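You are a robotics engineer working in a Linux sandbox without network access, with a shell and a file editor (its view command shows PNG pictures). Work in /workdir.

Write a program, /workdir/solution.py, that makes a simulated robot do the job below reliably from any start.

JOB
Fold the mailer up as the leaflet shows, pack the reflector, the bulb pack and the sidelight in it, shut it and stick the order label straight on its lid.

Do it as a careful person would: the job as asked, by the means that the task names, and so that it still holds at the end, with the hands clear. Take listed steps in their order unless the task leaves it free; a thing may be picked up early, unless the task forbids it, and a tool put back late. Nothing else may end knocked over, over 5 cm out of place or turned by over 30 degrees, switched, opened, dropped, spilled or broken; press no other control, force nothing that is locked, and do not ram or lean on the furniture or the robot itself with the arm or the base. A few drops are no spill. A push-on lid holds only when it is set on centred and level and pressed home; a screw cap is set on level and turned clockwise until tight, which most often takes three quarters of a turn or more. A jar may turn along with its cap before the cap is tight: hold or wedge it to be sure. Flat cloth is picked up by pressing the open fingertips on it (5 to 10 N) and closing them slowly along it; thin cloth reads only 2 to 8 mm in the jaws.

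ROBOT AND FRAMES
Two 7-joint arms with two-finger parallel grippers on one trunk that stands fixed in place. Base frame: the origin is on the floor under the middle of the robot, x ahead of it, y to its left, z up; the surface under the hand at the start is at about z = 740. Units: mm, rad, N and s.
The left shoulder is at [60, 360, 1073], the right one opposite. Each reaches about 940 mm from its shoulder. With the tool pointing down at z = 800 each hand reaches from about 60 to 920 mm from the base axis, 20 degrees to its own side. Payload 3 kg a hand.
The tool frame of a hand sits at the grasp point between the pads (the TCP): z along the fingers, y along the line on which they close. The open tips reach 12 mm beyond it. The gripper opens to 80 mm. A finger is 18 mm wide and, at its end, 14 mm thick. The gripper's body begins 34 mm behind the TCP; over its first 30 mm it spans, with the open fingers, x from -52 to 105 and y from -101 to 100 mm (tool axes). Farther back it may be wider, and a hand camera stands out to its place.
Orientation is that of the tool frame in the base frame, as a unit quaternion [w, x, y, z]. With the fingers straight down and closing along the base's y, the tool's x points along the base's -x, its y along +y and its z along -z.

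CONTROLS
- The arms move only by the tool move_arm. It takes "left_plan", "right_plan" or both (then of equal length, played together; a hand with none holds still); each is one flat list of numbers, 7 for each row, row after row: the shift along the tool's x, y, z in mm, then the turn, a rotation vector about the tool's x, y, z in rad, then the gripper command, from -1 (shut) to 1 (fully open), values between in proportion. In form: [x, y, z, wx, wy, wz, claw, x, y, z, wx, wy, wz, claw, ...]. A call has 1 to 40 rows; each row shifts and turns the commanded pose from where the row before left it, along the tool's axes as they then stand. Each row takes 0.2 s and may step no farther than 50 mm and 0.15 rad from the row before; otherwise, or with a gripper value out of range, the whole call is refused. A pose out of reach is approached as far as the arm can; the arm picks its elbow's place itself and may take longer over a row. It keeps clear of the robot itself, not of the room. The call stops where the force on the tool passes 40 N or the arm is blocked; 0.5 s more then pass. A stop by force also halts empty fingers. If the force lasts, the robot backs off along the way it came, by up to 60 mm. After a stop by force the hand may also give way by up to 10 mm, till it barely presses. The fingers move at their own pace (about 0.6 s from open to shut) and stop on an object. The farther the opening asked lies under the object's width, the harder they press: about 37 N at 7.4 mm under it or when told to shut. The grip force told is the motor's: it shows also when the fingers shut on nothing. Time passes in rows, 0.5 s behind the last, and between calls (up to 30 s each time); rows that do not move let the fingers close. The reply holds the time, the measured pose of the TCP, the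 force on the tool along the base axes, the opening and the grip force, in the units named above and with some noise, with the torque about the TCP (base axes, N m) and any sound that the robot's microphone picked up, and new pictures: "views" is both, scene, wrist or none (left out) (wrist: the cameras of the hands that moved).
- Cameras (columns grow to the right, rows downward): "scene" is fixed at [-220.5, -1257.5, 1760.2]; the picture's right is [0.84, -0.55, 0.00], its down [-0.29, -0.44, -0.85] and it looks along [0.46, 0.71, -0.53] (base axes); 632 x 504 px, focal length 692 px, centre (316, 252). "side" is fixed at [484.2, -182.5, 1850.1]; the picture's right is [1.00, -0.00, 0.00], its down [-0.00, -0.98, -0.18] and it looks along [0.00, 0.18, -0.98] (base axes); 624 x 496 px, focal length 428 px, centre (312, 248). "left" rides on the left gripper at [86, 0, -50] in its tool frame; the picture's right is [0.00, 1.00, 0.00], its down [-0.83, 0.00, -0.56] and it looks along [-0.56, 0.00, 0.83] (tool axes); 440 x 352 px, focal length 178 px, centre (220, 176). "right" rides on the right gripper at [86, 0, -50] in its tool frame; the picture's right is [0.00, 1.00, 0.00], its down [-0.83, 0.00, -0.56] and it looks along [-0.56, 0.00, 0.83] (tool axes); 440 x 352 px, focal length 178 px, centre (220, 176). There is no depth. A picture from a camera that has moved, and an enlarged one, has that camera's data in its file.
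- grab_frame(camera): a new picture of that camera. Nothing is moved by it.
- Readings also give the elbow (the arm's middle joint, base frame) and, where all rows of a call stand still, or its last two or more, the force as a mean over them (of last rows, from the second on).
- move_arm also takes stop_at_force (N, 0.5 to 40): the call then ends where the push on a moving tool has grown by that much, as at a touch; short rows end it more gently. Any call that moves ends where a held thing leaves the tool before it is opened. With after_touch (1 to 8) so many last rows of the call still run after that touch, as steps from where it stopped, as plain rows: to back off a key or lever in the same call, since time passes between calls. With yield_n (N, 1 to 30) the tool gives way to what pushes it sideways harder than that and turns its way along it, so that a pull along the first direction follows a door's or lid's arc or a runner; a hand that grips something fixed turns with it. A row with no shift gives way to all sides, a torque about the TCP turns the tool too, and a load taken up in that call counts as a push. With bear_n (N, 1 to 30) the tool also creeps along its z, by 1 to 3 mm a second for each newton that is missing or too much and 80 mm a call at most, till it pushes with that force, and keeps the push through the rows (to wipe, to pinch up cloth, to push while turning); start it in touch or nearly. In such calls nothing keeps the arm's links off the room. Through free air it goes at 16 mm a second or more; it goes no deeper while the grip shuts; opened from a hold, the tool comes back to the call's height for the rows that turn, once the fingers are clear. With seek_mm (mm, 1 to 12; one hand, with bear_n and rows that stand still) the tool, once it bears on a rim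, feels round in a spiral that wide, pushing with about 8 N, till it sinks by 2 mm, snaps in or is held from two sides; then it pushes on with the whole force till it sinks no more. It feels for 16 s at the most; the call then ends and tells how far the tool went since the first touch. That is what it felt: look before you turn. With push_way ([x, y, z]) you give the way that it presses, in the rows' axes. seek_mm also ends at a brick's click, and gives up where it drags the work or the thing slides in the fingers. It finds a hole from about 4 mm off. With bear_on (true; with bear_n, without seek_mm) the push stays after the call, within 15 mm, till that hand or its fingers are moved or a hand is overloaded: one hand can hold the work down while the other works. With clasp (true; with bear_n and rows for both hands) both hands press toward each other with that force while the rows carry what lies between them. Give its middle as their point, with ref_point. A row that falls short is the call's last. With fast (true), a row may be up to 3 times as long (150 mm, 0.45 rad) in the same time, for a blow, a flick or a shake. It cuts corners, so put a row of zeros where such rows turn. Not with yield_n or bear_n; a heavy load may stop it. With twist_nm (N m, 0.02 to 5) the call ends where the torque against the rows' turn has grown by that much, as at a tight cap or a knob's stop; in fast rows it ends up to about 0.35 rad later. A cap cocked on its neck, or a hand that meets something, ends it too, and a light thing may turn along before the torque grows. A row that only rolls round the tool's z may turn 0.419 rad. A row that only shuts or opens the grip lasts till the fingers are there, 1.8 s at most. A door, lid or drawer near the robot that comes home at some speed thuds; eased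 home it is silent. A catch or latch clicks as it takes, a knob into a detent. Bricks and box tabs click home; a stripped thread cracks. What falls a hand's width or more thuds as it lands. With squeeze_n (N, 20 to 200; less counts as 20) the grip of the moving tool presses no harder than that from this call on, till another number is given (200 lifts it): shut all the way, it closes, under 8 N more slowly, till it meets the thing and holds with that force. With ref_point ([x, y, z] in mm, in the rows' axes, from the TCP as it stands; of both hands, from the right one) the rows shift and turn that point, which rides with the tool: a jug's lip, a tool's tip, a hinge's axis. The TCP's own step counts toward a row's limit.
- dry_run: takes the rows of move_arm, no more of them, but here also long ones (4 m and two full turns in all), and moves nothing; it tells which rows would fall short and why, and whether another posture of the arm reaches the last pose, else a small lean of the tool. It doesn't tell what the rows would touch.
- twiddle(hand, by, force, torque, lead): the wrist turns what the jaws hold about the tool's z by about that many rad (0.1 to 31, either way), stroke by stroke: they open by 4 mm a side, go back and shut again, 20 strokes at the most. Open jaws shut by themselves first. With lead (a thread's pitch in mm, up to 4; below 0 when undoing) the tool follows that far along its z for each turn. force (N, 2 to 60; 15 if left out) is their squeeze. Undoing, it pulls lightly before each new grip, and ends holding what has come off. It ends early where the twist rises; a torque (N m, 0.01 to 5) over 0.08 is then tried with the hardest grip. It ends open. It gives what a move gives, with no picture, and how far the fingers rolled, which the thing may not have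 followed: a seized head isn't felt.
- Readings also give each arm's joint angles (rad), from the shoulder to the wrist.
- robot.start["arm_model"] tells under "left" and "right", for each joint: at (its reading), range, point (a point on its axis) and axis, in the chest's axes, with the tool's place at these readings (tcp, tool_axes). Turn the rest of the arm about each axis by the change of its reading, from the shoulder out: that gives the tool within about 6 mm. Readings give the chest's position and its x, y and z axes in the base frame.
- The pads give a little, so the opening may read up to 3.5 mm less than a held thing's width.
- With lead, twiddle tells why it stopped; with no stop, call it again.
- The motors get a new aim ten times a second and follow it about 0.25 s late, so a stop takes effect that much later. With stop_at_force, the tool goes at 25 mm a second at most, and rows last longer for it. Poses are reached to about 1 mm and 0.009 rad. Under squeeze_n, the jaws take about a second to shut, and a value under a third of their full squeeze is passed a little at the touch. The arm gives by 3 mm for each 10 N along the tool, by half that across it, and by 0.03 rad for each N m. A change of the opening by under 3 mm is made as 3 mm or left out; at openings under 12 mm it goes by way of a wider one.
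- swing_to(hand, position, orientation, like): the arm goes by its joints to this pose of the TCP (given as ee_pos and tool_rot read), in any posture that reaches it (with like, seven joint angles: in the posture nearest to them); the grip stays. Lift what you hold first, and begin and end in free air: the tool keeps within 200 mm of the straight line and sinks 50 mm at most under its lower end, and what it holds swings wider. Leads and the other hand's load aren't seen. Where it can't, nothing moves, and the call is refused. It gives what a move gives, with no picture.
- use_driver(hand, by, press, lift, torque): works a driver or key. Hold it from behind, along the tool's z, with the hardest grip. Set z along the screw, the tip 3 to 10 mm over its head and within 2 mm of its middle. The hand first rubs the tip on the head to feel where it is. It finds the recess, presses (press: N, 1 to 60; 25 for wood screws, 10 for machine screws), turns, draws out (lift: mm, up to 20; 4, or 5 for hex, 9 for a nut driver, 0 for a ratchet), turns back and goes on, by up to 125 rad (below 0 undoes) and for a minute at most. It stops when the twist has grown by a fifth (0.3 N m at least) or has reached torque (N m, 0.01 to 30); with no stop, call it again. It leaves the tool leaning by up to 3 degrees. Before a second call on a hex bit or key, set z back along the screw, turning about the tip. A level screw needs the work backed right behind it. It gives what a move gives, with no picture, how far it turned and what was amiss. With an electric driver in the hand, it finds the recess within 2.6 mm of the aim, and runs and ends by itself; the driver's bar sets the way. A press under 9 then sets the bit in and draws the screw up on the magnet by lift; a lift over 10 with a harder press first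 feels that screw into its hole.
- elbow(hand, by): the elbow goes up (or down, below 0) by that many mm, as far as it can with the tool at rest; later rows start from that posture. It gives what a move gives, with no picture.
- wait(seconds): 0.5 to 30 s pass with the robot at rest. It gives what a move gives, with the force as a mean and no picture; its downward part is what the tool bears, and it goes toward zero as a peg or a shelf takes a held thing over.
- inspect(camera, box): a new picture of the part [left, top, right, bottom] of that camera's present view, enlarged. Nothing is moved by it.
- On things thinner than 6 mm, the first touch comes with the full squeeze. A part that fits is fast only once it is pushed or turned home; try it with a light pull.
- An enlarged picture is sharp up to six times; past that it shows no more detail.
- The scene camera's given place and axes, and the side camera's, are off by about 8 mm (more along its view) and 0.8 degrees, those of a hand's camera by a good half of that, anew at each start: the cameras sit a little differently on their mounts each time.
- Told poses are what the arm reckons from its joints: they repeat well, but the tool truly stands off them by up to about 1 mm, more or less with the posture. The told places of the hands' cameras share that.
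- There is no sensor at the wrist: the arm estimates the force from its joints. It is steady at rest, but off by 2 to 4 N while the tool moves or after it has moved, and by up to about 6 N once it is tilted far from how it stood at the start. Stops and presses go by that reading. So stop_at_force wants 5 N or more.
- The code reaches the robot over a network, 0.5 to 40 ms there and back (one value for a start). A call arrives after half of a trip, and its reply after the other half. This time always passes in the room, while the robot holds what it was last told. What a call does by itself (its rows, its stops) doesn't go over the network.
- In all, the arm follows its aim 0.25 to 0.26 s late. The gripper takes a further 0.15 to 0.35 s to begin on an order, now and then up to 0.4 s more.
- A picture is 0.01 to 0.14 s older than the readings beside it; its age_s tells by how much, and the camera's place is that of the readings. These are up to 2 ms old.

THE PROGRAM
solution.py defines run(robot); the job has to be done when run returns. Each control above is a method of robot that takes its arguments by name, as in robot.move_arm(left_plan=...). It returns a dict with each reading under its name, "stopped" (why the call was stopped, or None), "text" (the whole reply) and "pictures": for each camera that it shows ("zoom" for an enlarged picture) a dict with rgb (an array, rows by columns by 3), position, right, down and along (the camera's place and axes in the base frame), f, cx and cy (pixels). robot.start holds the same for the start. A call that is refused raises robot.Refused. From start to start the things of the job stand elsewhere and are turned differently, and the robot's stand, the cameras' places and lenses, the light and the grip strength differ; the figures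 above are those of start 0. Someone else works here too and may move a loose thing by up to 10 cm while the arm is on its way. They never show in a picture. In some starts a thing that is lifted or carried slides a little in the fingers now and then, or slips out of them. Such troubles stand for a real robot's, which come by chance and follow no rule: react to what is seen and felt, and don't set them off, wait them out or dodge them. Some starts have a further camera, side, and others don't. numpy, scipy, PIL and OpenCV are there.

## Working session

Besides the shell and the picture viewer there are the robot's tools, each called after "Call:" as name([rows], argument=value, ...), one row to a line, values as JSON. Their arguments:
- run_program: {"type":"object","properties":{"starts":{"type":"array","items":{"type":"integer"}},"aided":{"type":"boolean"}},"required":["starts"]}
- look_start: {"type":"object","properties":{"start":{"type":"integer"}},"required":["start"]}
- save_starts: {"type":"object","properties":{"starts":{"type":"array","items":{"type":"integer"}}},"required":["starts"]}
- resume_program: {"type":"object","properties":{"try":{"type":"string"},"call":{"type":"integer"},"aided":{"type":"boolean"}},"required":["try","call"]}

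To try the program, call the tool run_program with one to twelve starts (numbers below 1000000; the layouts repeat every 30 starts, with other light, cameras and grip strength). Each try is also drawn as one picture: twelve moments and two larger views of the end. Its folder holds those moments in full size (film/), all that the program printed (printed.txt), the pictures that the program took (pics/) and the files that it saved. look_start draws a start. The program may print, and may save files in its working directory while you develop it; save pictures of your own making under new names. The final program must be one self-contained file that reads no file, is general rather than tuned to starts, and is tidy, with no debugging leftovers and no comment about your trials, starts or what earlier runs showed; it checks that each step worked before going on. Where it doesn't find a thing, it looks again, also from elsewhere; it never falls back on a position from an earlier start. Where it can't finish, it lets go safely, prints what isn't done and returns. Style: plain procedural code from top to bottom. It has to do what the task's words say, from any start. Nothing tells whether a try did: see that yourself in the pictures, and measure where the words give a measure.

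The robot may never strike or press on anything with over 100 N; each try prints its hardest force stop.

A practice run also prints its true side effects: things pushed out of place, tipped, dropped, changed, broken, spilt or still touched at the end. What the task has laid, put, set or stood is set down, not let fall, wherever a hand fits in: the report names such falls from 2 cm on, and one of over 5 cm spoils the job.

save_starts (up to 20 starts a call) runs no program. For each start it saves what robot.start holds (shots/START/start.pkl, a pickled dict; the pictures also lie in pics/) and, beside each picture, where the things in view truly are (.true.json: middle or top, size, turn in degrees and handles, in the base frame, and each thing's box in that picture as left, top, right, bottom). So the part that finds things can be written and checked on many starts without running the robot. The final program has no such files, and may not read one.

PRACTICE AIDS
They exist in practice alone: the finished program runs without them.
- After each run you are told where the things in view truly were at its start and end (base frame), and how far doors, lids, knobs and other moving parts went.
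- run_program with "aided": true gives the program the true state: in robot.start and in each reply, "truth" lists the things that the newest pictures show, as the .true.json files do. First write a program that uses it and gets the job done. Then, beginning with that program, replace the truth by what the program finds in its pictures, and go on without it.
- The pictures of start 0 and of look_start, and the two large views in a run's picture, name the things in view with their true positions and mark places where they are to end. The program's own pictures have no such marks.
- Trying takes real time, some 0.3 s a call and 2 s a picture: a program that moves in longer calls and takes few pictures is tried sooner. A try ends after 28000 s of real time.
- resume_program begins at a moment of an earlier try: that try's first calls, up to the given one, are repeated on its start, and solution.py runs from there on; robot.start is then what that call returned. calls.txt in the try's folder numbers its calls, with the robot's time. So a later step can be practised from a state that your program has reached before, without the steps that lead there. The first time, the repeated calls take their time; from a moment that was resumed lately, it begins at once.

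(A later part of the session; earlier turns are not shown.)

```bash
cd /workdir && sed -n 520,1010p src/all.py
```

```text
    on_table = MAP[..., 1] < S['left edge']
    return match(votes_of(views, name, 14, 3) * on_table, rounded(*GOODS[name]), range(-90, 90, 10))


def find_label(views):
    before_leaflet = MAP[..., 0] < S['leaflet'].min() + 60
    return match(votes_of(views, 'label', LABEL_HEIGHT, 4) * before_leaflet, LABEL, range(-170, -10, 5))


def find_leaflet(views):
    """For each y of the map, the x at which the leaflet begins."""
    corners = np.int32((placed(BLANK, S['mailer']) - MAP[0, 0])[:, ::-1] / 4 + 0.5)
    blank = cv2.dilate(cv2.fillPoly(np.zeros(MAP.shape[:2], np.uint8), [corners], 1), np.ones((5, 5)))
    shown = np.uint8((votes_of(views, 'leaflet', 0) > 0) & (MAP[..., 0] > S['mailer'][0]) & (blank == 0))
    _, parts, sizes, _ = cv2.connectedComponentsWithStats(cv2.morphologyEx(shown, cv2.MORPH_OPEN, np.ones((5, 5))))
    if len(sizes) < 2:
        raise Trouble('the leaflet was not found')
    leaflet = cv2.dilate(np.uint8(parts == 1 + sizes[1:, 4].argmax()), np.ones((1, 9)))
    return np.where(leaflet, MAP[..., 0], 2000).min(0)


def table_edge(views, axis, start, way, band):
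    """The first line that runs right across `band`, going along `axis` from `start`; else where the views end."""
    grid = np.moveaxis(MAP, axis, 0)
    grid = np.ascontiguousarray(grid[:, (grid[0, :, 1 - axis] > band[0]) & (grid[0, :, 1 - axis] < band[1])])
    rgb = np.concatenate([colours_at(view, lifted(grid, 0)) for view in views], 1)
    rgb[likeness('card', rgb) > 0.3] = np.nan
    steps = np.abs(rgb[4:] - rgb[:-4]).sum(2)
    sharp = steps > np.maximum(0.1, 0.7 * cv2.dilate(np.nan_to_num(steps), np.ones((9, 1))))
    shares = (sharp.sum(1) + 1) / (np.isfinite(steps).sum(1) + 1)
    shares[[0, -1]] = 1
    lines = grid[2:-2, 0, axis][shares > 0.45]
    return lines[way * (lines - start) > 0][::way][0]


# ------------------------------------------------------------------------------------------------ looking for things

def look_from(poses):
    """Takes the hands to their poses, high over the work, and returns their views."""
    move_both({hand: way_over(hand, pose, pose[0][2] - TABLE) + [pose] for hand, pose in poses.items()})
    S['views'] = [snapshot(hand) for hand in poses]
    return S['views']


def look_around(hands=HANDS, rise=0.0):
    """Views of the whole table."""
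    views = []
    for x, y, z, camera, lean in ((560, 440, 350, 90, 12), (560, 180, 320, 90, 0), (690, 190, 320, 20, 0),
                                  (580, 170, 320, 180, 0), (400, 170, 320, 180, 0)):
        views += look_from({hand: (vec(x - rise, SIDE[hand] * y - 40, TABLE + z + rise),
                                   attitude(SIDE[hand] * camera, lean, -90 * SIDE[hand]), 80) for hand in hands})
    return views


def survey():
    """Finds the blank, the goods, the label, the leaflet and the table's edges, and how the cameras sit."""
    for rise in (0, 40):
        views = look_around(rise=rise)
        blank, quality = match(votes_of(views, 'card', 3), BLANK, range(-180, 180, 4), 8)
        log('blank', blank, quality)  # DEV
        if quality < 0.6:
            continue
        S['mailer'] = calibrate(views, blank)
        S['leaflet'] = find_leaflet(views)
        found = {name: find_good(views, name) for name in GOODS}
        found['label'] = find_label(views[1:4:2])
        log(S['mailer'], S['mount'], found)  # DEV
        if min(quality for _, quality in found.values()) < 0.3:
            continue
        S['goods'] = {name: found[name][0] for name in GOODS}
        S['label'] = refine(views[1:2], 'label', LABEL_EDGES, found['label'][0])[0]
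        places = np.array([place for place, _ in found.values()])
        near = max(table_edge(views, 0, places[:, 0].min() - 30, -1, (-700, 450)), S['leaflet'].min() - 560)
        S['near edge'] = near
        S['left edge'] = table_edge(views, 1, max(places[:, 1].max() + 30, 380), 1, (near + 20, near + 450))
        log('near', near, 'end', S['left edge'], 'far', S['leaflet'].min())  # DEV
        return
    raise Trouble('not all things of the job were found')


def look_at_mailer(hands=HANDS, aside=True):
    """Measures anew where the mailer is; if it isn't near its last place, looks from over the card that shows."""
    edges, guess, flat = mailer_edges(), vec(*S['mailer']), 'back wall' not in S['folded']
    for height in (280, 310, 340):
        x, y = placed(MIDDLE * flat, guess)
        views = look_from({hand: (vec(max(x - 100, 380), y + 150 * SIDE[hand], TABLE + height), attitude(180), 80)
                           for hand in hands})
        place, share = refine(views, 'card', edges, guess)
        if share < 0.6:
            fits = [refine(views, 'card', edges, start) for start in search_card(views, edges[::2], guess)]
            place, share = max([(place, share)] + fits, key=lambda fit: fit[1])
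        log(f"  look#{S['n']}", place.round(1), 'moved', (place - S['mailer']).round(1), round(share, 2))  # DEV
        if share > 0.42:
            S['mailer'] = place
            if aside:
                rest(*hands)
            return
        votes = votes_of(views, 'card', 3 if flat else 20) * (MAP[..., 0] < S['leaflet'])
        if flat:
            guess = match(votes, BLANK, guess[2] + np.arange(-180, 180, 4), 8)[0]
        elif (votes > 0).sum() > 300:
            guess[:2] = np.median(MAP[votes > 0], 0) - (45, 0)
    rest(*hands)
    raise Trouble('the mailer was not found')


def is_bare(xs, ys, zs, side=1):
    """Did the last look show no card at these points of the mailer's frame?"""
    points = np.array([[on_mailer((x, y, z), np.eye(3), 0, (0, 0, 0), side)[0] for x in xs for y in ys for z in zs]])
    bare = np.any([likeness('card', colours_at(view, points)) < 0.4 for view in S['views']], 0)
    log('  bare', xs, ys, zs, side, bare.mean().round(2))  # DEV
    return bool(bare.mean() > 0.6)


def is_folded(part, *points):
    """Looks whether the part has left these points, and keeps the record of what is folded."""
    S['folded'].add(part)
    look_at_mailer()
    if not is_bare(*points):
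        S['folded'].discard(part)
    return part in S['folded']


def search_good(hand, name):
    """Looks for the thing from over its last place, then from another side, and then all over the table."""
    x, y, _ = S['goods'][name]
    for camera, height in ((180, 250), (100, 300)):
        position = vec(np.clip(x + 50, 420, 720), min(y, 380), TABLE + height)
        views = look_from({hand: (position, attitude(camera * SIDE[hand]), 80)})
        place, quality = find_good(views, name)
        log('  search', name, place, quality)  # DEV
        if quality > 0.4:
            return refine(views, name, good_edges(name), place)[0]
    place, quality = find_good(look_around([hand]), name)
    if quality < 0.3:
        raise Trouble(f'the {name} was not found')
    return place


# ------------------------------------------------------------------------------------------------ planning the table

# A clasp is a pair of opposite ends of the blank, and for each hand how it is turned and leant at its end.
LONG_ENDS = [((x, 269.2), (x, -113.3)) for x in (26, -26, 46, -46)]
ENDS = LONG_ENDS + [((131.5, y), (-131.5, y)) for y in (78, -76)]
BROAD, NARROW, LEANING = (90, 0), (0, 5), (0, 22)
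CLASPS = [(ends[::way], styles) for styles in ((BROAD, BROAD), (BROAD, LEANING), (NARROW, NARROW), (NARROW, LEANING))
          for ends in ENDS for way in (1, -1)]
CLASPS += [(ends[::way], (LEANING, LEANING)) for ends in LONG_ENDS for way in (1, -1)]

# Points on the gripper's body, fingers and camera, in tool axes.
HAND_SHAPE = np.array(
    [(x, y, z) for x, z in ((-20, -34), (20, -34), (-26, -70), (26, -70)) for y in range(-100, 101, 25)] +
    [(x, y, z) for x, z in ((-9, 12), (9, 12), (-52, -45), (77, -50), (105, -55)) for y in (-15, 15)])


def off_feeder(points):
    """How far the nearest of the points (x, y) stands from the feeder."""
    beyond = np.abs((points - S['label'][:2]) @ rot_z(S['label'][2])[:2, :2] - FEEDER_MIDDLE) - FEEDER_SIZE / 2
    return (np.linalg.norm(np.maximum(beyond, 0), axis=-1) + np.minimum(beyond.max(-1), 0)).min(-1)


def off_leaflet(points):
    """How far the nearest of the points (x, y) stands before the leaflet."""
    return (np.interp(points[..., 1], MAP[0, :, 1], S['leaflet']) - points[..., 0]).min(-1)


def off_goods(points):
    """How far the nearest of the points (x, y) stands from the goods."""
    return np.min([np.linalg.norm(points - place[:2], axis=-1).min(-1) for place in S['goods'].values()], 0) - 48


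def off_line(point, a, b):
    t = np.clip((point - a) @ (b - a) / ((b - a) @ (b - a) + 1e-9), 0, 1)
    return np.linalg.norm(point - a - t * (b - a))


def choose_places():
    """Where the mailer lies crosswise while its long walls are raised, and where it then stands facing the robot."""
    feeder = placed(rounded(*FEEDER_SIZE, 1) + FEEDER_MIDDLE, S['label'])[:, 1].max()
    near, leaflet = S['near edge'], S['leaflet'].min()
    for x in max(near + 210, min(500, leaflet - 242)) - np.arange(0, 150, 3):
        S['crosswise'] = vec(x, max(feeder + 290, -80, 300 - 0.8 * x), 0)
        if off_leaflet(placed(BLANK, S['crosswise'])) > 18:
            break
    S['facing'] = vec(min(max(near + 110, 490), leaflet - 195), max(feeder + 380, 0), -90)


def in_the_way(point, margin=45.0):
    """Would a thing at `point` be touched by the mailer or by the fingers that fold it?"""
    crosswise, facing = S['crosswise'], S['facing']
    lanes = [(placed(MIDDLE, S['mailer']), placed(MIDDLE, crosswise), 265),
             (crosswise[:2], facing[:2], 235),
             (*placed([(5, 270), (5, 370)], crosswise), 55),
             (*placed([(-200, -8), (-320, -8)], facing), 35),
             (*placed([(0, 0), (0, 150)], facing), 215)]
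    return any(off_line(point, a, b) < half + margin for a, b, half in lanes)


def parking_place(point, others, hands):
    """The free spot nearest to `point` that these hands reach."""
    spots = [vec(S['near edge'] + x, y) for x in range(70, 600, 15) for y in np.arange(150, S['left edge'] - 45, 15)]
    for spot in sorted(spots, key=lambda spot: np.linalg.norm(spot - point)):
        if (off_leaflet(spot + [(75, -105), (75, 0), (75, 105)]) > 0
                and all(335 < np.linalg.norm(spot - SHOULDER[hand]) < 765 for hand in hands)
                and all(np.linalg.norm(spot - taken) > 108 for taken in others)
                and (len(hands) > 1 or not in_the_way(spot, 52))):
            return spot
    raise Trouble('there is no free spot to put the goods aside')


def clasp_poses(place, clasp, gap, z):
    """The shut fingers of each hand at their end of the blank, `gap` away from it."""
    ends, poses = placed(clasp[0], place), {}
    for hand, end, far_end, (turn, lean) in zip(HANDS, ends, ends[::-1], clasp[1]):
        out = (end - far_end) / np.linalg.norm(end - far_end)
        R = attitude(heading(out) + turn * SIDE[hand], lean, heading(-out))
        face = vec(-9 * cos(turn), -13.5 * sin(turn) * SIDE[hand], 12)
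        poses[hand] = (lifted(end + (gap + 2.5 * sin(lean)) * out, z) - R @ face, R, 0)
    return poses


def room_for_card(spots, yaw):
    """The room around the blank, for each of the spots (x, y) at which it may lie."""
    card = spots[..., None, :] + placed(edges_of(BLANK, spacing=12)[:, :2], (0, 0, yaw))
    return np.min([off_feeder(card), off_leaflet(card) + 4, off_goods(card)], 0)


def room_for_hands(spots, yaw, clasp):
    """The room that the hands have in a clasp: to the table's edge, to the limits of reach and to the things around."""
    rooms = [spots[..., 0] + placed(clasp[0], (0, 0, yaw))[:, 0].min() - S['near edge'] - 12]
    for hand, (p, R, _) in clasp_poses((0, 0, yaw), clasp, 4, 0).items():
        wrist = np.linalg.norm(spots + (p - 250 * R[:, 2])[:2] - SHOULDER[hand], axis=-1)
        shape = HAND_SHAPE @ R.T + p
        points, z = spots[..., None, :] + shape[:, :2], shape[:, 2] - TABLE
        rooms += [wrist - 314, 784 - wrist, off_feeder(points[..., z < LABEL_HEIGHT + 9, :]) - 3,
                  off_leaflet(points - np.outer(z, (0.5, 0))) - 3, off_goods(points[..., z < 25, :])]
    return np.min(rooms, 0)


def efforts(spots, yaw, least_room):
    """How awkward each clasp is with the blank at each of the spots; infinite where it can't be used."""
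    around_card = room_for_card(spots, yaw) - least_room
    effort = np.full(around_card.shape + (len(CLASPS),), np.inf)
    for k, clasp in enumerate(CLASPS):
        slant = abs(wrap(heading(np.subtract(*clasp[0])) + yaw - 90))
        if slant < 57:
            room = np.minimum(np.minimum(around_card, room_for_hands(spots, yaw, clasp)), 3 * (57 - slant))
            effort[..., k] = np.where(room > 0, 1 + (slant / 45) ** 4 + k / 40 + 15 * np.exp(-room / 7), np.inf)
    return effort


def next_stroke():
    """The first stroke, as (clasp, places), of the easiest way on which the blank comes to lie crosswise."""
    start, goal = (vec(*placed(MIDDLE, place), wrap(place[2])) for place in (S['mailer'], S['crosswise']))
    xs, ys = (np.union1d(np.arange(min(pair) - 90, max(pair) + 105, 15), pair) for pair in zip(start[:2], goal[:2]))
    yaws = np.union1d(np.arange(-180, 180, 4.5), start[2])
    grid = np.stack(np.meshgrid(xs, ys, yaws, indexing='ij'), -1)
    first, last = (np.abs(grid - end).sum(-1).argmin() for end in (start, goal))
    grid[..., :2] -= [placed(MIDDLE, (0, 0, yaw)) for yaw in yaws]
    least_room = min(4, room_for_card(S['mailer'][:2], S['mailer'][2]) - 2)
    effort = np.stack([efforts(grid[:, :, k, :2], yaw, least_room) for k, yaw in enumerate(yaws)], 2)
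    effort[[0, -1]] = effort[:, [0, -1]] = np.inf

    # The nodes of the graph are the places with each clasp, and after these the places with the hands off.
    nodes, held, off = np.arange(effort.size).reshape(effort.shape), np.flatnonzero(effort < np.inf), effort.size
    links = [(held, off + held // len(CLASPS), 30 + 3 * effort.flat[held])]
    for step in np.mgrid[-1:2, -1:2, -1:2].reshape(3, -1).T[:13]:
        beside = np.roll(nodes, step, (0, 1, 2)).flat[held]
        links.append((held, beside, np.linalg.norm(step) * (effort.flat[held] + effort.flat[beside]) / 2))
    a, b, cost = (np.concatenate(column) for column in zip(*links))
    graph = csr_matrix((cost, (a, b)), shape=[off + grid.size // 3] * 2)
    onward = dijkstra(graph, directed=False, indices=off + last, return_predecessors=True)[1]

    stroke = [onward[off + first]]
    if stroke[0] < 0:
        raise Trouble('there is no room to turn the blank')
    while onward[stroke[-1]] < off and len(stroke) < 14:
        stroke.append(onward[stroke[-1]])
    places = grid.reshape(-1, 3)[np.array(stroke) // len(CLASPS)]
    places[:, 2] = np.degrees(np.unwrap(np.radians(places[:, 2])))
    return CLASPS[stroke[0] % len(CLASPS)], list(places)


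# ------------------------------------------------------------------------------------------------ handling the goods

def over_good(hand, place, z, opening):
    """The grip across a thing that lies at `place`; the hand leans a little at the limits of its reach."""
    out = place[:2] - SHOULDER[hand]
    lean = (np.clip(np.linalg.norm(out), 325, 772) - np.linalg.norm(out)) / 4.3
    R = attitude(wrap(place[2], 150 * SIDE[hand], 180), lean, heading(out))
    return lifted(placed((8, 0), (*place[:2], heading(R[:, 0]))), z + 5) - 12 * R[:, 2], R, opening


def hand_for(place):
    return 'left' if np.linalg.norm(place[:2] - SHOULDER['left']) > 295 and place[1] > -150 else 'right'


def holds(hand, name):
    return abs(width(hand) - GOODS[name][1]) < 6


def take_good(hand, name):
    """Looks at the thing from close by and grips it; False if it has been moved or isn't in the fingers then."""
    place = S['goods'][name]
    travel(hand, over_good(hand, place, 65, 80), 110)
    order('wait', seconds=0.5)
    seen, share = refine([snapshot(hand)], name, good_edges(name), place, (14, 6, 3))
    log(f"  {name}#{S['n']}", seen.round(1), (seen - place).round(1), round(share, 2))  # DEV
    S['goods'][name] = seen if share > 0.45 else search_good(hand, name)
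    if share <= 0.45 or np.linalg.norm(seen[:2] - place[:2]) > 15:
        return False
    way_down = [over_good(hand, seen, z, GOODS[name][1] + 25) for z in (50, 30, 16, 0)]
    move(hand, way_down[:-1])
    if lower(hand, way_down[-1]):
        grip(hand, 0)
    else:
        move(hand, way_down[:1])
    log('   width', width(hand))  # DEV
    if holds(hand, name):
        return True
    grip(hand, 80)
    return False


def sits_well(hand, name):
    """Is the thing still in the fingers as it was taken?"""
    view, (p, R) = snapshot(hand), measured(hand)
    upright = attitude(0) @ R.T
    view.update(position=upright @ (view['position'] - p) + vec(0, 0, TABLE + 17), axes=upright @ view['axes'])
    place, share = refine([view], name, good_edges(name), (-8, 0, 0), (24, 10, 4))
    log(f"   in hand#{S['n']}", name, place.round(1), round(share, 2), width(hand))  # DEV
    return bool(holds(hand, name) and share > 0.2 and abs(place[0] + 7) < 4.5 and abs(place[2]) < 5)


def set_down(hand, name, spot):
    """Carries the thing low over the table to `spot` and lets go of it there; searches for it if it has slipped out."""
    move(hand, way_over(hand, over_good(hand, spot, 19, 0), 36), step=30)
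    S['goods'][name] = spot
    if holds(hand, name):
        worked(move, hand, [over_good(hand, spot, 0.5, 0)], step=6, jolts=0)
        grip(hand, GOODS[name][1] + 25)
    else:
        S['goods'][name] = search_good(hand, name)


def put_aside(name):
    """Moves the thing to a free spot from which the left hand can take it."""
    hand = hand_for(S['goods'][name])
    if hand == 'right':
        travel('left', (vec(430, 640, TABLE + 300), attitude(180), 80), 300)
    others = [place[:2] for other_name, place in S['goods'].items() if other_name != name]
    spot = vec(*parking_place(S['goods'][name][:2], others, {hand, 'left'}), 0)
    if take_good(hand, name):
        set_down(hand, name, spot)
    rest(hand)


def make_room():
    """Puts aside those of the goods that the folding would touch."""
    choose_places()
    log(S['crosswise'], S['facing'])  # DEV
    for _ in range(12):
        names = [name for name, place in S['goods'].items() if in_the_way(place[:2]) or hand_for(place) == 'right']
        if not names:
            return
        put_aside(max(names, key=lambda name: S['goods'][name][1]))
    raise Trouble('the goods could not be put aside')


# ------------------------------------------------------------------------------------------------- moving the mailer

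def slide_blank(clasp, places):
    """Clasps the flat blank lightly between the fingertips of both hands and slides it through the places."""
    def hands_at(way, gap):
        return {hand: [clasp_poses(place, clasp, gap, table[hand] + 1.7)[hand] for place in way] for hand in HANDS}

    def outward():
        apart = S['aim']['left'][0] - S['aim']['right'][0]
        return vec(*apart[:2], 0) / np.linalg.norm(apart)

    def squeeze_at(gap):
        move_both(hands_at(places[:1] * 3, gap), step=2.5)
        return (force('left') - force('right')) @ outward() / 2

    def off_hand(place):
        return np.linalg.norm(clasp_poses(place, clasp, 0, 0)['left'][0] - S['aim']['left'][0])

    log('stroke', clasp, places[0].round(), places[-1].round())  # DEV
    travel_both(clasp_poses(places[0], clasp, 7, 10), 120)
    table = feel_table(clasp_poses(places[0], clasp, 7, 0))
    free = squeeze_at(4)
    for gap in (0, -0.7, -1.4, -2, -2.5):
        if squeeze_at(gap) > free + 4.5:
            break
    halves = [place for a, b in zip(places, places[1:]) for place in ((a + b) / 2, b)]
    worked(move_both, hands_at(halves + places[-1:], gap), jolts=0)
    log('   carried at', gap, round((force('left') - force('right')) @ outward() / 2 - free, 1)); angles()  # DEV
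    S['mailer'] = min(halves + places, key=off_hand)
    move_both({hand: [shifted(S['aim'][hand], outward() * out * SIDE[hand] + (0, 0, z))
                      for out, z in ((3, 0.3), (7, 1.5), (9, 8), (9, 90))] for hand in HANDS})


def lay_crosswise():
    """Slides and turns the flat blank, stroke by stroke, till its front faces the robot's right."""
    for _ in range(14):
        look_at_mailer()
        S['mailer'][2] = yaw = wrap(S['mailer'][2])
        if abs(yaw) < 4 and np.abs(S['mailer'][:2] - S['crosswise'][:2]).max() < 8:
            return
        slide_blank(*next_stroke())
    raise Trouble('the blank could not be laid crosswise')


def wall_grip(hand, opening, z=45.0, y=0.0, tilt=0.0, aside=25.0):
    """The hold on the front wall; the hand stands and leans `aside`, and `tilt` lifts the far end of the mailer."""
    edge = vec(SIDE_CREASE, 0, 0)
    point = edge + rot_y(tilt) @ (vec(30 + aside, y - LONG_CREASE - 2, z) - edge)
    return on_mailer(point, rot_y(tilt) @ rot_x(2.6) @ attitude(0, aside, 0), opening, side=-SIDE[hand])


def take_front_wall(hand, aside=25.0):
    def at(opening, y):
        return wall_grip(hand, opening, y=y, aside=aside)

    travel(hand, backed(at(40, -30), 40), 250)
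    move(hand, [backed(at(40, -3), 35), at(40, -3), at(0, -1), at(0, -1), at(0, 0)], step=15)
    if not 1 < width(hand) < 7:
        raise Trouble('the front wall is not in the fingers')


def let_go_front_wall(hand):
    pose = shifted(S['aim'][hand], (0, 0, 0), 30)
    clear = backed(pose, 32)
    move(hand, [pose] * 4 + [clear, shifted(clear, rot_z(S['mailer'][2]) @ (0, -30, 15))], step=15)


def drag_mailer(hand, goal):
    """Slides the mailer by its front wall to the place `goal`."""
    take_front_wall(hand, 0)
    start = vec(*S['mailer'])
    n = int(max(np.linalg.norm(goal[:2] - start[:2]) / 15, abs(goal[2] - start[2]) / 5)) + 1
    way = []
    for t in np.arange(n + 1) / n:
        S['mailer'] = start + (goal - start) * t
        way.append(wall_grip(hand, 0, 46.5, aside=0))
    move(hand, way + [wall_grip(hand, 0, 44, aside=0)])
    let_go_front_wall(hand)


def bring_to(place):
    """Slides the mailer to `place`, unless it stands there."""
    for _ in range(3):
        if np.abs(S['mailer'][:2] - place[:2]).max() < 20 and abs(S['mailer'][2] - place[2]) < 8:
            return
        drag_mailer('left', place)
        look_at_mailer()
    raise Trouble('the mailer could not be slid to its place')


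# ------------------------------------------------------------------------------------------ the front and back walls

def press_down(hand, point, R, opening):
    """Presses the fingertips on the card at `point`, which holds the mailer on the table."""
    lowest = vec(-6 * np.sign(round(R[2, 0], 2)), 0, 9)
    touch = on_mailer((*point, 6), R, opening, lowest)
    travel(hand, shifted(touch, (0, 0, 8)))
    free = force(hand)
    move(hand, [shifted(touch, (0, 0, -4))], step=2)
    press(hand, 14, free)
    if measured(hand)[0][2] < touch[0][2] - 8:
        raise Trouble('the card gives way under the fingers')


def finger_corner(R, inward):
    """The outer tip corner of that open finger which stands toward `inward`, in tool axes."""
    return vec(0, 53.5 * np.sign(R[:, 1] @ vec(*inward)), 12)


def front_wall():
    """One hand holds the floor down; a fingertip of the other pushes on the wall's edge and takes it up and over."""
    def at(y, z, lean=0.0):
        R = attitude(180, lean, 270)
        return on_mailer((-50, y, z), R, 80, finger_corner(R, (0, 1, 0)))

    lay_crosswise()
    press_down('left', (25, 26), attitude(270, 42, 90), 50)
    travel('right', at(-120, 8))
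    table = feel_table({'right': at(-120, 0)})['right']
    move('right', [at(-119, table + 1), at(-111.5, table + 0.6)], step=1.5)
    arc = along([(3, 60.5, 0), (60, 60, 0), (100, 59.5, 12), (125, 61, 14), (147, 62.5, 14)], 4)
    move('right', [at(-LONG_CREASE - r * cos(a) + 1.2 * sin(a), 1.5 + r * sin(a) - 1.2 * cos(a), lean)
```

```bash
cd /workdir && sed -n 1010,1503p src/all.py
```

```text
    move('right', [at(-LONG_CREASE - r * cos(a) + 1.2 * sin(a), 1.5 + r * sin(a) - 1.2 * cos(a), lean)
                   for a, r, lean in arc])
    angles()  # DEV
    order('wait', seconds=CREASING_TIME)
    move('right', [at(-10, 60, 14), at(-60, 80, 8), at(-90, 90)], step=15)
    withdraw('left')
    return is_folded('front wall', (-60, -30, 30, 60), (-68,), (3,))


def lift_flap_edge():
    """Creases the tuck flap a little, so that the fingers can get under it."""
    def at(y, z):
        return on_mailer((40, y, z), attitude(180), 80, finger_corner(attitude(180), (0, -1, 0)))

    press_down('right', (0, 150), attitude(230, 24, 230), 66)
    travel('left', at(277, 8))
    table = feel_table({'left': at(277, 0)})['left']
    move('left', [at(275, table + 1), at(267, table + 0.6)], step=1.5)
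    move('left', [at(FLAP_CREASE + 53 * cos(a) + 1.2 * sin(a), 1.5 + 53 * sin(a) - 1.2 * cos(a))
                  for a in range(4, 53, 4)])
    angles()  # DEV
    order('wait', seconds=3)
    move('left', [at(265, 44), at(285, 42), at(320, 50)], step=8)
    raised = shifted(S['aim']['right'], (0, 0, 12))
    move('right', [raised, backed(raised, 50)])
    withdraw('right')


def raise_back_wall():
    """One hand holds the near side wall on the table; the other slides in under the lid and pushes the wall over."""
    def under(x, y, z, lean):
        return on_mailer((x, y, z), attitude(90, lean, 90), 12, (-9, 0, 12))

    inward = np.clip(S['near edge'] + 198 - S['mailer'][0], 0, 35)
    if not worked(press_down, 'right', (inward - 188, 0), attitude(180, 0.8 * inward, 180), 66):
        S['near edge'] += 20
        raise Trouble('the side wall could not be held on the table')
    travel('left', under(-30, 286, 12, 22))
    move('left', [under(-30, 277, 9, 24), under(-30, 260, 9, 24)], step=6)
    lift = along([(0, 260, 9, 24), (2, 257, 18, 33), (5, 251, 36, 43), (8, 243, 56, 52), (11, 232, 70, 58)], 1)
    slide = along([(0, 232, 70, 58), (9, 202, 74, 61), (18, 180, 87, 68), (27, 158, 94, 72), (36, 136, 90, 70),
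                   (45, 112, 80, 64), (54, 90, 68, 58), (60, 74, 61, 53)], 1)
    arc = along([(72, 60, 50), (85, 56, 44), (100, 55, 33), (120, 55, 22), (143, 55, 12)], 4)
    way_in = [under(-30, *row[1:]) for row in lift]
    way_in += [under(-55 + 22 * abs((k + 1) % 6 - 3), y, z, lean) for k, y, z, lean in slide]
    way_over_floor = [under(0, LONG_CREASE + r * cos(a), r * sin(a), lean) for a, r, lean in arc]
    move('left', way_in + way_over_floor)
    angles()  # DEV
    order('wait', seconds=CREASING_TIME)
    move('left', way_over_floor[::-2])
    angles()  # DEV
    withdraw('right')
    withdraw('left', 280, (0, 50, 40))


def back_wall():
    bring_to(S['crosswise'])
    lift_flap_edge()
    raise_back_wall()
    return is_folded('back wall', (-50, 0, 50), (150, 190), (3,))


# --------------------------------------------------------------------------------------- the ears and the side walls

def fold_front_ear(hand):
    """Sweeps one finger round the ear's crease; `a` is the ear's angle."""
    def at(a, z=26.0):
        off = 1.5 + 9 * abs(cos(a)) + 6.75 * abs(sin(a))
        r = np.interp(a, (0, 60, 100, 155), (36, 36, 41, 34))
        point = (85 + r * cos(a) + off * sin(a), -LONG_CREASE + r * sin(a) - off * cos(a), z)
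        R = attitude(270)
        return on_mailer(point, R, 80, vec(0, 46.75 * np.sign(R[:, 1] @ vec(-1, 0, 0)), 12), -SIDE[hand])

    travel(hand, at(-35, 80), 130)
    move(hand, [at(a) for a in range(-35, 156, 10)], step=20)
    angles()  # DEV
    order('wait', seconds=CREASING_TIME)
    move(hand, [at(140), at(125), at(110), at(95), at(95, 90)], step=20)
    angles()  # DEV


def fold_back_ear(hand):
    """Sweeps one finger round the ear's crease, with the hand leant clear of the lid."""
    # The ear's angle, the camera's heading, the lean (x, y) and the fingertip (X, Y, Z).
    sweep = [(-10, 1, 36, -8, 124, 86, 36), (15, -8, 38, -3, 127, 63, 38), (40, -16, 41, 2, 119, 39, 41),
             (65, -50, 40, -13, 108, 30, 41), (90, -83, 40, -29, 92, 29, 41), (125, -100, 46, -31, 72, 26, 42),
             (158, -98, 37, -32, 57, 36, 38)]
    way = [on_mailer(row[4:], leant(*row[1:4]), 63, (0, -38.25, 12), -SIDE[hand]) for row in along(sweep, 5)]
    travel(hand, shifted(way[0], (0, SIDE[hand] * 70, 10), 80), 200)
    move(hand, [shifted(way[0], (0, 0, 0), 80)], step=20)
    move(hand, way, step=20)
    angles()  # DEV
    order('wait', seconds=CREASING_TIME)
    move(hand, way[-1:18:-2])
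    angles()  # DEV
    withdraw(hand, 200)


def ears(hand):
    """Turns in both ears on this hand's side, while the other hand holds the front wall."""
    bring_to(S['facing'])
    take_front_wall(other(hand))
    fold_front_ear(hand)
    fold_back_ear(hand)
    look_from({hand: on_mailer((150, 0, 180), attitude(0), 80, side=-SIDE[hand])})
    turned_in = all(is_bare((105, 115, 125), (y,), (35, 42), -SIDE[hand]) for y in (-54, 54))
    let_go_front_wall(other(hand))
    look_at_mailer()
    return turned_in


def curl_side_wall(hand):
    """Gets under the side wall while the other hand tilts the mailer, and ends astride the upright outer wall."""
    def at(x, z, camera, lean, opening):
        R = rot_x(8 * (camera - 180) / 90) @ attitude(camera, lean, 0)
        return on_mailer((x, -8, z), R, opening, (0, opening / 2, 12), -SIDE[hand])

    holder = other(hand)
    travel(hand, at(245, 20, 180, 48, 0), 240)
    move(holder, [wall_grip(holder, 0, tilt=7)], turn=0.03)
    angles()  # DEV
    move(hand, [at(235, 11, 180, 48, 0), at(202, 11, 180, 48, 0)], step=12)
    move_both({hand: [at(202 - k, 11 + 5.5 * k, 180, 49, 0) for k in range(1, 6)],
               holder: [wall_grip(holder, 0, 45 - 0.4 * k, tilt=7 - 1.4 * k) for k in range(1, 6)]})
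    angles()  # DEV
    curl = along([(0, 197, 38, 180, 50, 0), (4, 178, 64, 180, 50, 0), (8, 157, 84, 200, 50, 0),
                  (14, 135, 93, 240, 50, 0), (19, 110, 96, 270, 50, 0), (23, 90, 99, 270, 50, 49),
                  (27, 59, 93, 270, 50, 49)], 1)
    move(hand, [at(*row[1:]) for row in curl])


def push_lid_upright(hand):
    """Pushes the back wall upright by the flap, so that its ears pass under the tops of the side walls."""
    def at(y, z):
        return on_mailer((28, y, z), attitude(0, 40, 0), 0, side=-SIDE[hand])

    travel(hand, at(185, 240), 250)
    move(hand, [at(185, 172), at(150, 178), at(100, 186), at(60, 188), at(44, 188)], step=12)
    angles()  # DEV


def fold_side_wall(hand):
    """Rolls the hand upright astride the outer wall, which turns the inner wall down into the box."""
    def astride(x, z, lean, opening):
        return on_mailer((x, -8, z), rot_x(8) @ attitude(270, lean, 0), opening, (0, -opening / 2, 12), -SIDE[hand])

    roll = along([(0, 55, 50, 49), (6, 42, 35, 45), (11, 37, 20, 38), (15, 32, 8, 30.5), (18, 29, 0, 23)], 1)
    roll = [astride(90.3, *row[1:]) for row in roll]
    creased_already = is_bare((195, 210), (-30, 0, 30), (3,), -SIDE[hand])
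    if creased_already:
        travel(hand, astride(200, 46, 50, 49), 240)
        move(hand, [astride(x, z, 50, 49) for x, z in ((160, 42), (123, 42), (106, 50))] + roll[:10], step=6)
        roll = roll[10:]
    else:
        curl_side_wall(hand)
    angles()  # DEV
    let_go_front_wall(other(hand))
    push_lid_upright(other(hand))
    move(hand, roll[:-5])
    order('wait', seconds=5)
    move(hand, roll[-5:])


def lock_side_wall(hand):
    """Clamps the two layers and rocks the hand inward, which levers the tab into its slot; the palm presses it home."""
    def at(z, lean, opening):
        return on_mailer((85, -8, z), rot_x(8) @ attitude(270, lean, 0), opening, (0, 0, 0), -SIDE[hand])

    clicks = S['clicks']
    move(hand, [at(41, -3, 26), at(40, -8, 27)] + [at(40, -8, 0)] * 3)
    move(hand, [at(40, 0, 0)], turn=0.04)
    grip(hand, 15)
    grip(hand, 0)
    tab(hand, 'shut')  # DEV
    if width(hand) < 5:
        raise Trouble('the side wall is not in the fingers')
    move(hand, [at(38.5, -17, 0)], turn=0.03)
    tab(hand, 'pried')  # DEV
    grip(hand, 18)
    move(hand, [at(38, 0, 15), at(36, 0, 14), at(33, 0, 14), at(29, 0, 14)])
    tab(hand, 'home')  # DEV
    return S['clicks'] > clicks or measured(hand)[0][2] < TABLE + 34.4


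def side_wall(hand):
    """Folds the double wall on this hand's side over its ears and locks it."""
    holder = other(hand)
    bring_to(S['facing'])
    take_front_wall(holder)
    fold_side_wall(hand)
    locked = any(lock_side_wall(hand) for _ in range(4))
    move(hand, [shifted(backed(S['aim'][hand], 70), (0, 0, 0), 22)], step=15)
    move(holder, [shifted(S['aim'][holder], (20, 0, 70))])
    withdraw(holder, 260)
    withdraw(hand, 250, (0, 60 * SIDE[hand], 10))
    return is_folded(hand + ' wall', (115, 150), (-30, 0, 30), (3,), -SIDE[hand]) and locked


# ----------------------------------------------------------------------------------------------------------- packing

# Where the fingertips let go of each thing (X, Y, Z), and how the hand leans there to clear the side walls.
BERTHS = {'reflector': (-44.5, 2.5, 18.5, 17), 'bulb pack': (38, 4, 18, -12), 'sidelight': (-6, 4, 24, 0)}


def put_in(name):
    """Carries the thing low to the mailer, over its wall and down into it; sets it down again if it has slid."""
    def at(x, y, z, lean=0.0, opening=0):
        return on_mailer((x, y - 8, z), rot_x(7) @ rot_y(lean) @ attitude(270), opening)

    x, y, z, lean = BERTHS[name]
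    beside = at(-270, -15, 26)
    travel('left', beside, 38)
    if sits_well('left', name):
        travel('left', at(x, -18, 88, lean), 100)
        opening = width('left') + 8
        way_down = [at(x, y, 82, lean), at(x, y, z + 22, lean)]
        if sits_well('left', name) and worked(move, 'left', way_down, step=20, jolts=0):
            lower('left', at(x, y, z, lean))
            angles()  # DEV
            let_go = [shifted(S['aim']['left'], (0, 0, 0), opening)] * 3
            move('left', let_go + [at(x, y, 80, lean, opening), at(x, -25, 92, lean, opening)], step=20)
            goods()  # DEV
            travel('left', at(-270, -25, 92, 0, 80), 104)
            S['goods'][name] = vec(*placed((x, y), S['mailer']), 0)
            S['goods'][name] = search_good('left', name)
            return
        travel('left', beside, 115)
    set_down('left', name, vec(*placed((-270, -15), S['mailer']), 0))


def pack(name):
    """Takes the thing and puts it in, till it is seen in the box."""
    for _ in range(8):
        if take_good('left', name):
            look_at_mailer(['right'])
            put_in(name)
        rest('left')
        from_middle = placed(S['goods'][name][:2] - S['mailer'][:2], (0, 0, -S['mailer'][2]))
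        log(f"  packed#{S['n']}", name, from_middle.round())  # DEV
        if np.all(np.abs(from_middle) < (80, 50)):
            return True
    return False


# ---------------------------------------------------------------------------------------------------------- shutting

SIDEWAYS = attitude(180, 77, 0)


def hold_box(hand):
    """Presses the fingertips on the top of the side wall."""
    touch = on_mailer((86, -10, BOX_HEIGHT), SIDEWAYS, 44, (-9, 0, 12), -SIDE[hand])
    travel(hand, shifted(touch, (0, 35 * SIDE[hand], 12)), 130)
    move(hand, [shifted(touch, (0, 0, 5))] * 2, step=12)
    free = force(hand)
    move(hand, [shifted(touch, (0, 0, -2.5))], step=2.5)
    press(hand, 12, free)


def let_go_box(hand):
    pose = S['aim'][hand]
    move(hand, [shifted(pose, (0, y * SIDE[hand], z)) for y, z in ((0, 5), (8, 10), (70, 30))], step=20)


def fold_wing(hand):
    """Sweeps one finger round the crease of the upright lid's wing, `r` from it; `a` is the wing's angle."""
    def at(a, r, opening):
        corner = (opening / 2 + 13.5 * (a < 90)) * np.sign(SIDEWAYS[:, 1] @ vec(0, -1, 0))
        point = (77.2 + r * cos(a) + 1.5 * sin(a), 54 - r * sin(a) + 1.5 * cos(a), 98)
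        return on_mailer(point, SIDEWAYS, opening, (0, corner, 12), -SIDE[hand])

    to_square = along([(-25, 36, 40), (85, 36, 40)], 10)
    beyond = along([(95, 24, 40), (115, 30, 34), (135, 32, 26), (155, 32, 16.5)], 5)
    travel(hand, shifted(at(*to_square[0]), (0, 50 * SIDE[hand], 10)), 130)
    move(hand, [at(*row) for row in to_square], step=20)
    move(hand, [at(*row) for row in beyond])
    angles()  # DEV
    order('wait', seconds=CREASING_TIME)
    way_back = [at(a, r, opening + 6) for a, r, opening in beyond[::-2]]
    move(hand, way_back + [backed(at(*beyond[0][:2], 46), 50)], step=15)
    angles()  # DEV


def wing(hand):
    hold_box(other(hand))
    fold_wing(hand)
    let_go_box(other(hand))
    look_at_mailer()
    return is_bare((100, 110, 120), (54,), (110, 130), -SIDE[hand])


def over_lid(hand, y, z, lean, opening, depth=12):
    """The hand astride lid and flap, with the point `depth` of its rear finger's face at (y, z)."""
    return on_mailer((12, y, z), rot_x(lean) @ attitude(0), opening, (0, -opening / 2, depth), -SIDE[hand])


def fold_flap(hand):
    """Presses the flap over with the palm, while the fingers keep it from slipping away."""
    travel(hand, over_lid(hand, 85, 240, 0, 80), 250)
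    down = ((85, 222, 80), (72, 205, 80), (58, 180, 80), (54, 167, 80), (54, 167, 63))
    move(hand, [over_lid(hand, y, z, 0, opening, -34) for y, z, opening in down], step=8)
    angles()  # DEV
    tilt = [over_lid(hand, 53.5, 166.5, lean, 63, -34) for lean in range(6, 31, 6)]
    move(hand, tilt)
    angles()  # DEV
    order('wait', seconds=CREASING_TIME)
    move(hand, tilt[::-1] + [over_lid(hand, 55, 170, 0, 80, -34)])
    angles()  # DEV


def shut_lid(hand):
    """Brings the lid down with the flap tucked in behind the front wall, and presses it home."""
    hinge, opening = vec(LONG_CREASE, 64.5), 44

    def tuck(lid, flap):
        """The front fingertip on the flap and the rear one just over the lid, at these angles of the two."""
        tip = placed((1, 30), (0, 99.7, flap))
        lean = max(0, lid - np.degrees(np.arccos((2 - tip[0]) / opening)))
        y, z = placed(tip, (*hinge, lid)) + opening * vec(cos(lean), sin(lean))
        return over_lid(hand, y, z, lean, opening)

    def push(lid, lean):
        """The rear fingertip on the lid."""
        return over_lid(hand, *placed((1, 60), (*hinge, lid)), lean, opening)

    move(hand, [shifted(S['aim'][hand], (0, 0, 62))] + [shifted(tuck(0, 70), (0, 0, 12))] * 2, step=20)
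    for part in ([(0, 70), (10, 88), (34, 96)], [(34, 96), (50, 113)], [(50, 113), (58, 113), (66, 109)]):
        move(hand, [tuck(*row) for row in along(part, 2.5)])
        angles()  # DEV
    move(hand, [push(*row) for row in along([(67, 19), (72, 12), (78, 2), (87, -8)], 1.5)])
    angles()  # DEV
    for depth in (0, 1.5, 3):
        move(hand, [shifted(push(90, -8), (0, 0, -depth))], step=2)
    angles()  # DEV
    move(hand, [shifted(push(90, -8), (0, 0, 60))], step=5)
    angles()  # DEV


def shut():
    hold_box('left')
    fold_flap('right')
    shut_lid('right')
    let_go_box('left')
    return is_folded('lid', (-76, 76), (-30, -10, 10), (85, 91))


# --------------------------------------------------------------------------------------------------------- the label

def label_grip(opening, shift=(0, 0, 0), lean=59.0):
    """The pinch on the near right corner of the label."""
    turn = rot_z(S['label'][2])
    R = turn @ attitude(270, lean, 0)
    return lifted(S['label'][:2], LABEL_HEIGHT) + turn @ (vec(22, -19, 0) + shift) - 12 * R[:, 2], R, opening


def look_at_label():
    """Measures the label on its feeder from close by, and looks around for it if it isn't there."""
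    for _ in range(3):
        travel('right', label_grip(80, (0, 10, 85), 25), 200)
        order('wait', seconds=0.5)
        place, share = refine([snapshot('right')], 'label', LABEL_EDGES, S['label'], (14, 6, 3))
        log(f"  label#{S['n']}", place.round(1), (place - S['label']).round(1), round(share, 2))  # DEV
        if share > 0.6:
            return place
        place, quality = find_label(look_around(['right'])[:2])
        if quality < 0.5 or np.linalg.norm(place[:2] - S['label'][:2]) > 130:
            break
        S['label'] = place
    raise Trouble('the label is not on its feeder')


def take_label():
    """Pinches the free edge of the label and peels it off its feeder."""
    S['label'] = look_at_label()
    move('right', [label_grip(30, (50, 0, 60), 45), label_grip(30, (35, 0, 4))], step=20)
    move('right', [label_grip(30)], step=8)
    move('right', [label_grip(0, (0, 0, z)) for z in (0, 0, 1, 2, 3, 3, 3)])
    move('right', [label_grip(0, (0, 0, 15)), label_grip(0, (0, 0, 60))], step=4)
    lab()  # DEV


def look_at_held_label(wanted):
    """The place of the label that hangs over the lid near `wanted`; it slopes down from the fingers."""
    edges = edges_of(LABEL * (cos(35), 1), (103, 103))
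    edges[:, 4:] += edges[:, :1] * sin(35) / cos(35)
    for y in (-29, 0):
        views = look_from({'left': on_mailer((-35, y, 275), attitude(180), 80)})
        seen, share = refine(views, 'label', edges, wanted, (16, 8, 4, 2))
        log('  held label', (seen - wanted).round(1), round(share, 2))  # DEV
        if share > 0.3:
            return seen
    raise Trouble('the label is not in the fingers')


def stick_label():
    """Lays the label's free end on the lid and pins it there, lets go of the other end and presses it all down."""
    def held(x, z, opening=0):
        """The pinch over the lid, corrected for how the label hangs in it."""
        p, R, _ = on_mailer((x, -19, BOX_HEIGHT + z), attitude(270, 59, 0), opening)
        turn = rot_z(wanted[2] - seen[2])
        return turn @ (p - vec(*seen[:2], 0)) + vec(*wanted[:2], 0), turn @ R, opening

    def on_lid(x, z, opening=12):
        return on_mailer((x, 0, BOX_HEIGHT + z), attitude(180, 25, 180), opening, (9, 0, 12))

    # Held by one corner, the label turns a little as it drops flat, so it is laid on turned the other way.
    seen = wanted = vec(*placed((12, -0.5), S['mailer']), S['mailer'][2] - 1.6)
    travel('right', held(31.5, 50), 140)
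    seen = look_at_held_label(wanted)
    lab()  # DEV
    move('left', [on_mailer((-150, 0, 200), attitude(180, 25, 180), 12)])
    move('right', [held(31.5, 50), held(32, 35), held(35.5, 26), held(38, 19)], step=3)
    travel('left', on_lid(-9, 20), 100)
    move('left', [on_lid(-9, 4), on_lid(-9, -2)], step=4)
    lab()  # DEV
    move('right', [held(38, 19, 13)] * 4)
    move('right', [held(57, 22, 13), held(82, 34, 13)], step=4)
    withdraw('right', 150)
    for x in (-9, 10, 30, 50):
        move('left', [shifted(S['aim']['left'], (0, 0, 14))] + [on_lid(x, z, 22) for z in (12, 12, 3, -2)], step=10)
    lab()  # DEV
    withdraw('left', 150)


def label():
    take_label()
    look_at_mailer(['left'], aside=False)
    stick_label()
    look_at_mailer()
    wanted = vec(*placed((20, 0), S['mailer']), S['mailer'][2])
    place, share = refine(S['views'], 'label', edges_of(LABEL, (64, 64)), wanted, (14, 6, 3))
    log('  label fit', (place - wanted).round(1), round(share, 2))  # DEV
    return bool(share > 0.3 and abs(place[2] - wanted[2]) < 6)


# ----------------------------------------------------------------------------------------------------------- the job

STAGES = [
    ('finding the things', survey),
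    ('making room', make_room),
    ('the front wall', front_wall),
    ('the back wall', back_wall),
    ('the right ears', ears, 'right'),
    ('the left ears', ears, 'left'),
    ('the left side wall', side_wall, 'left'),
    ('the right side wall', side_wall, 'right'),
    ('packing the reflector', pack, 'reflector'),
    ('packing the bulb pack', pack, 'bulb pack'),
    ('packing the sidelight', pack, 'sidelight'),
    ('the left wing', wing, 'left'),
    ('the right wing', wing, 'right'),
    ('shutting the lid', shut),
    ('the label', label),
]


def get_clear():
    """Sets down what is carried, lets go, draws the hands out of the work and takes them aside."""
    for hand in sorted(HANDS, key=lambda hand: -S['aim'][hand][0][2]):
        p, R, opening = S['aim'][hand]
        if opening == 0 and width(hand) > 25:
            worked(lower, hand, (vec(p[0], p[1], max(TABLE + 17, p[2] - 195)), R, 0))
        worked(grip, hand, max(opening, width(hand) + 15))
        if p[2] < TABLE + 240:
            worked(move, hand, [backed(S['aim'][hand], 60)], step=15)
        worked(withdraw, hand, 280)
    rest(*HANDS)


def tried(stage, *arguments):
    """Does a stage; where it fails, clears the hands, looks anew and does it again."""
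    for _ in range(3):
        if worked(stage, *arguments):
            return True
        log('FAILED', stage.__name__, arguments); angles()  # DEV
        if not any(worked(get_clear) for _ in range(2)):
            break
        if stage is not survey and not worked(look_at_mailer):
            break
    return False


def run(robot):
    np.seterr(all='ignore')
    S.update({'robot': robot, 'reading': robot.start, 'clicks': 0, 'folded': set(), 'mailer': np.zeros(3),
              'left edge': 640, 'grey': {}, 'mount': {hand: np.zeros(6) for hand in HANDS}})
    S['aim'] = {hand: (*measured(hand), width(hand)) for hand in HANDS}
    begin(robot); S['quiet'] = QUIET  # DEV
    for done, (name, *stage) in enumerate(STAGES):
        if not tried(*stage):
            print('Not done:', ', '.join(left_over[0] for left_over in STAGES[done:]))
            return
        print('Done:', name)
        log('STAGE', name, True); angles(); save(name)  # DEV
```

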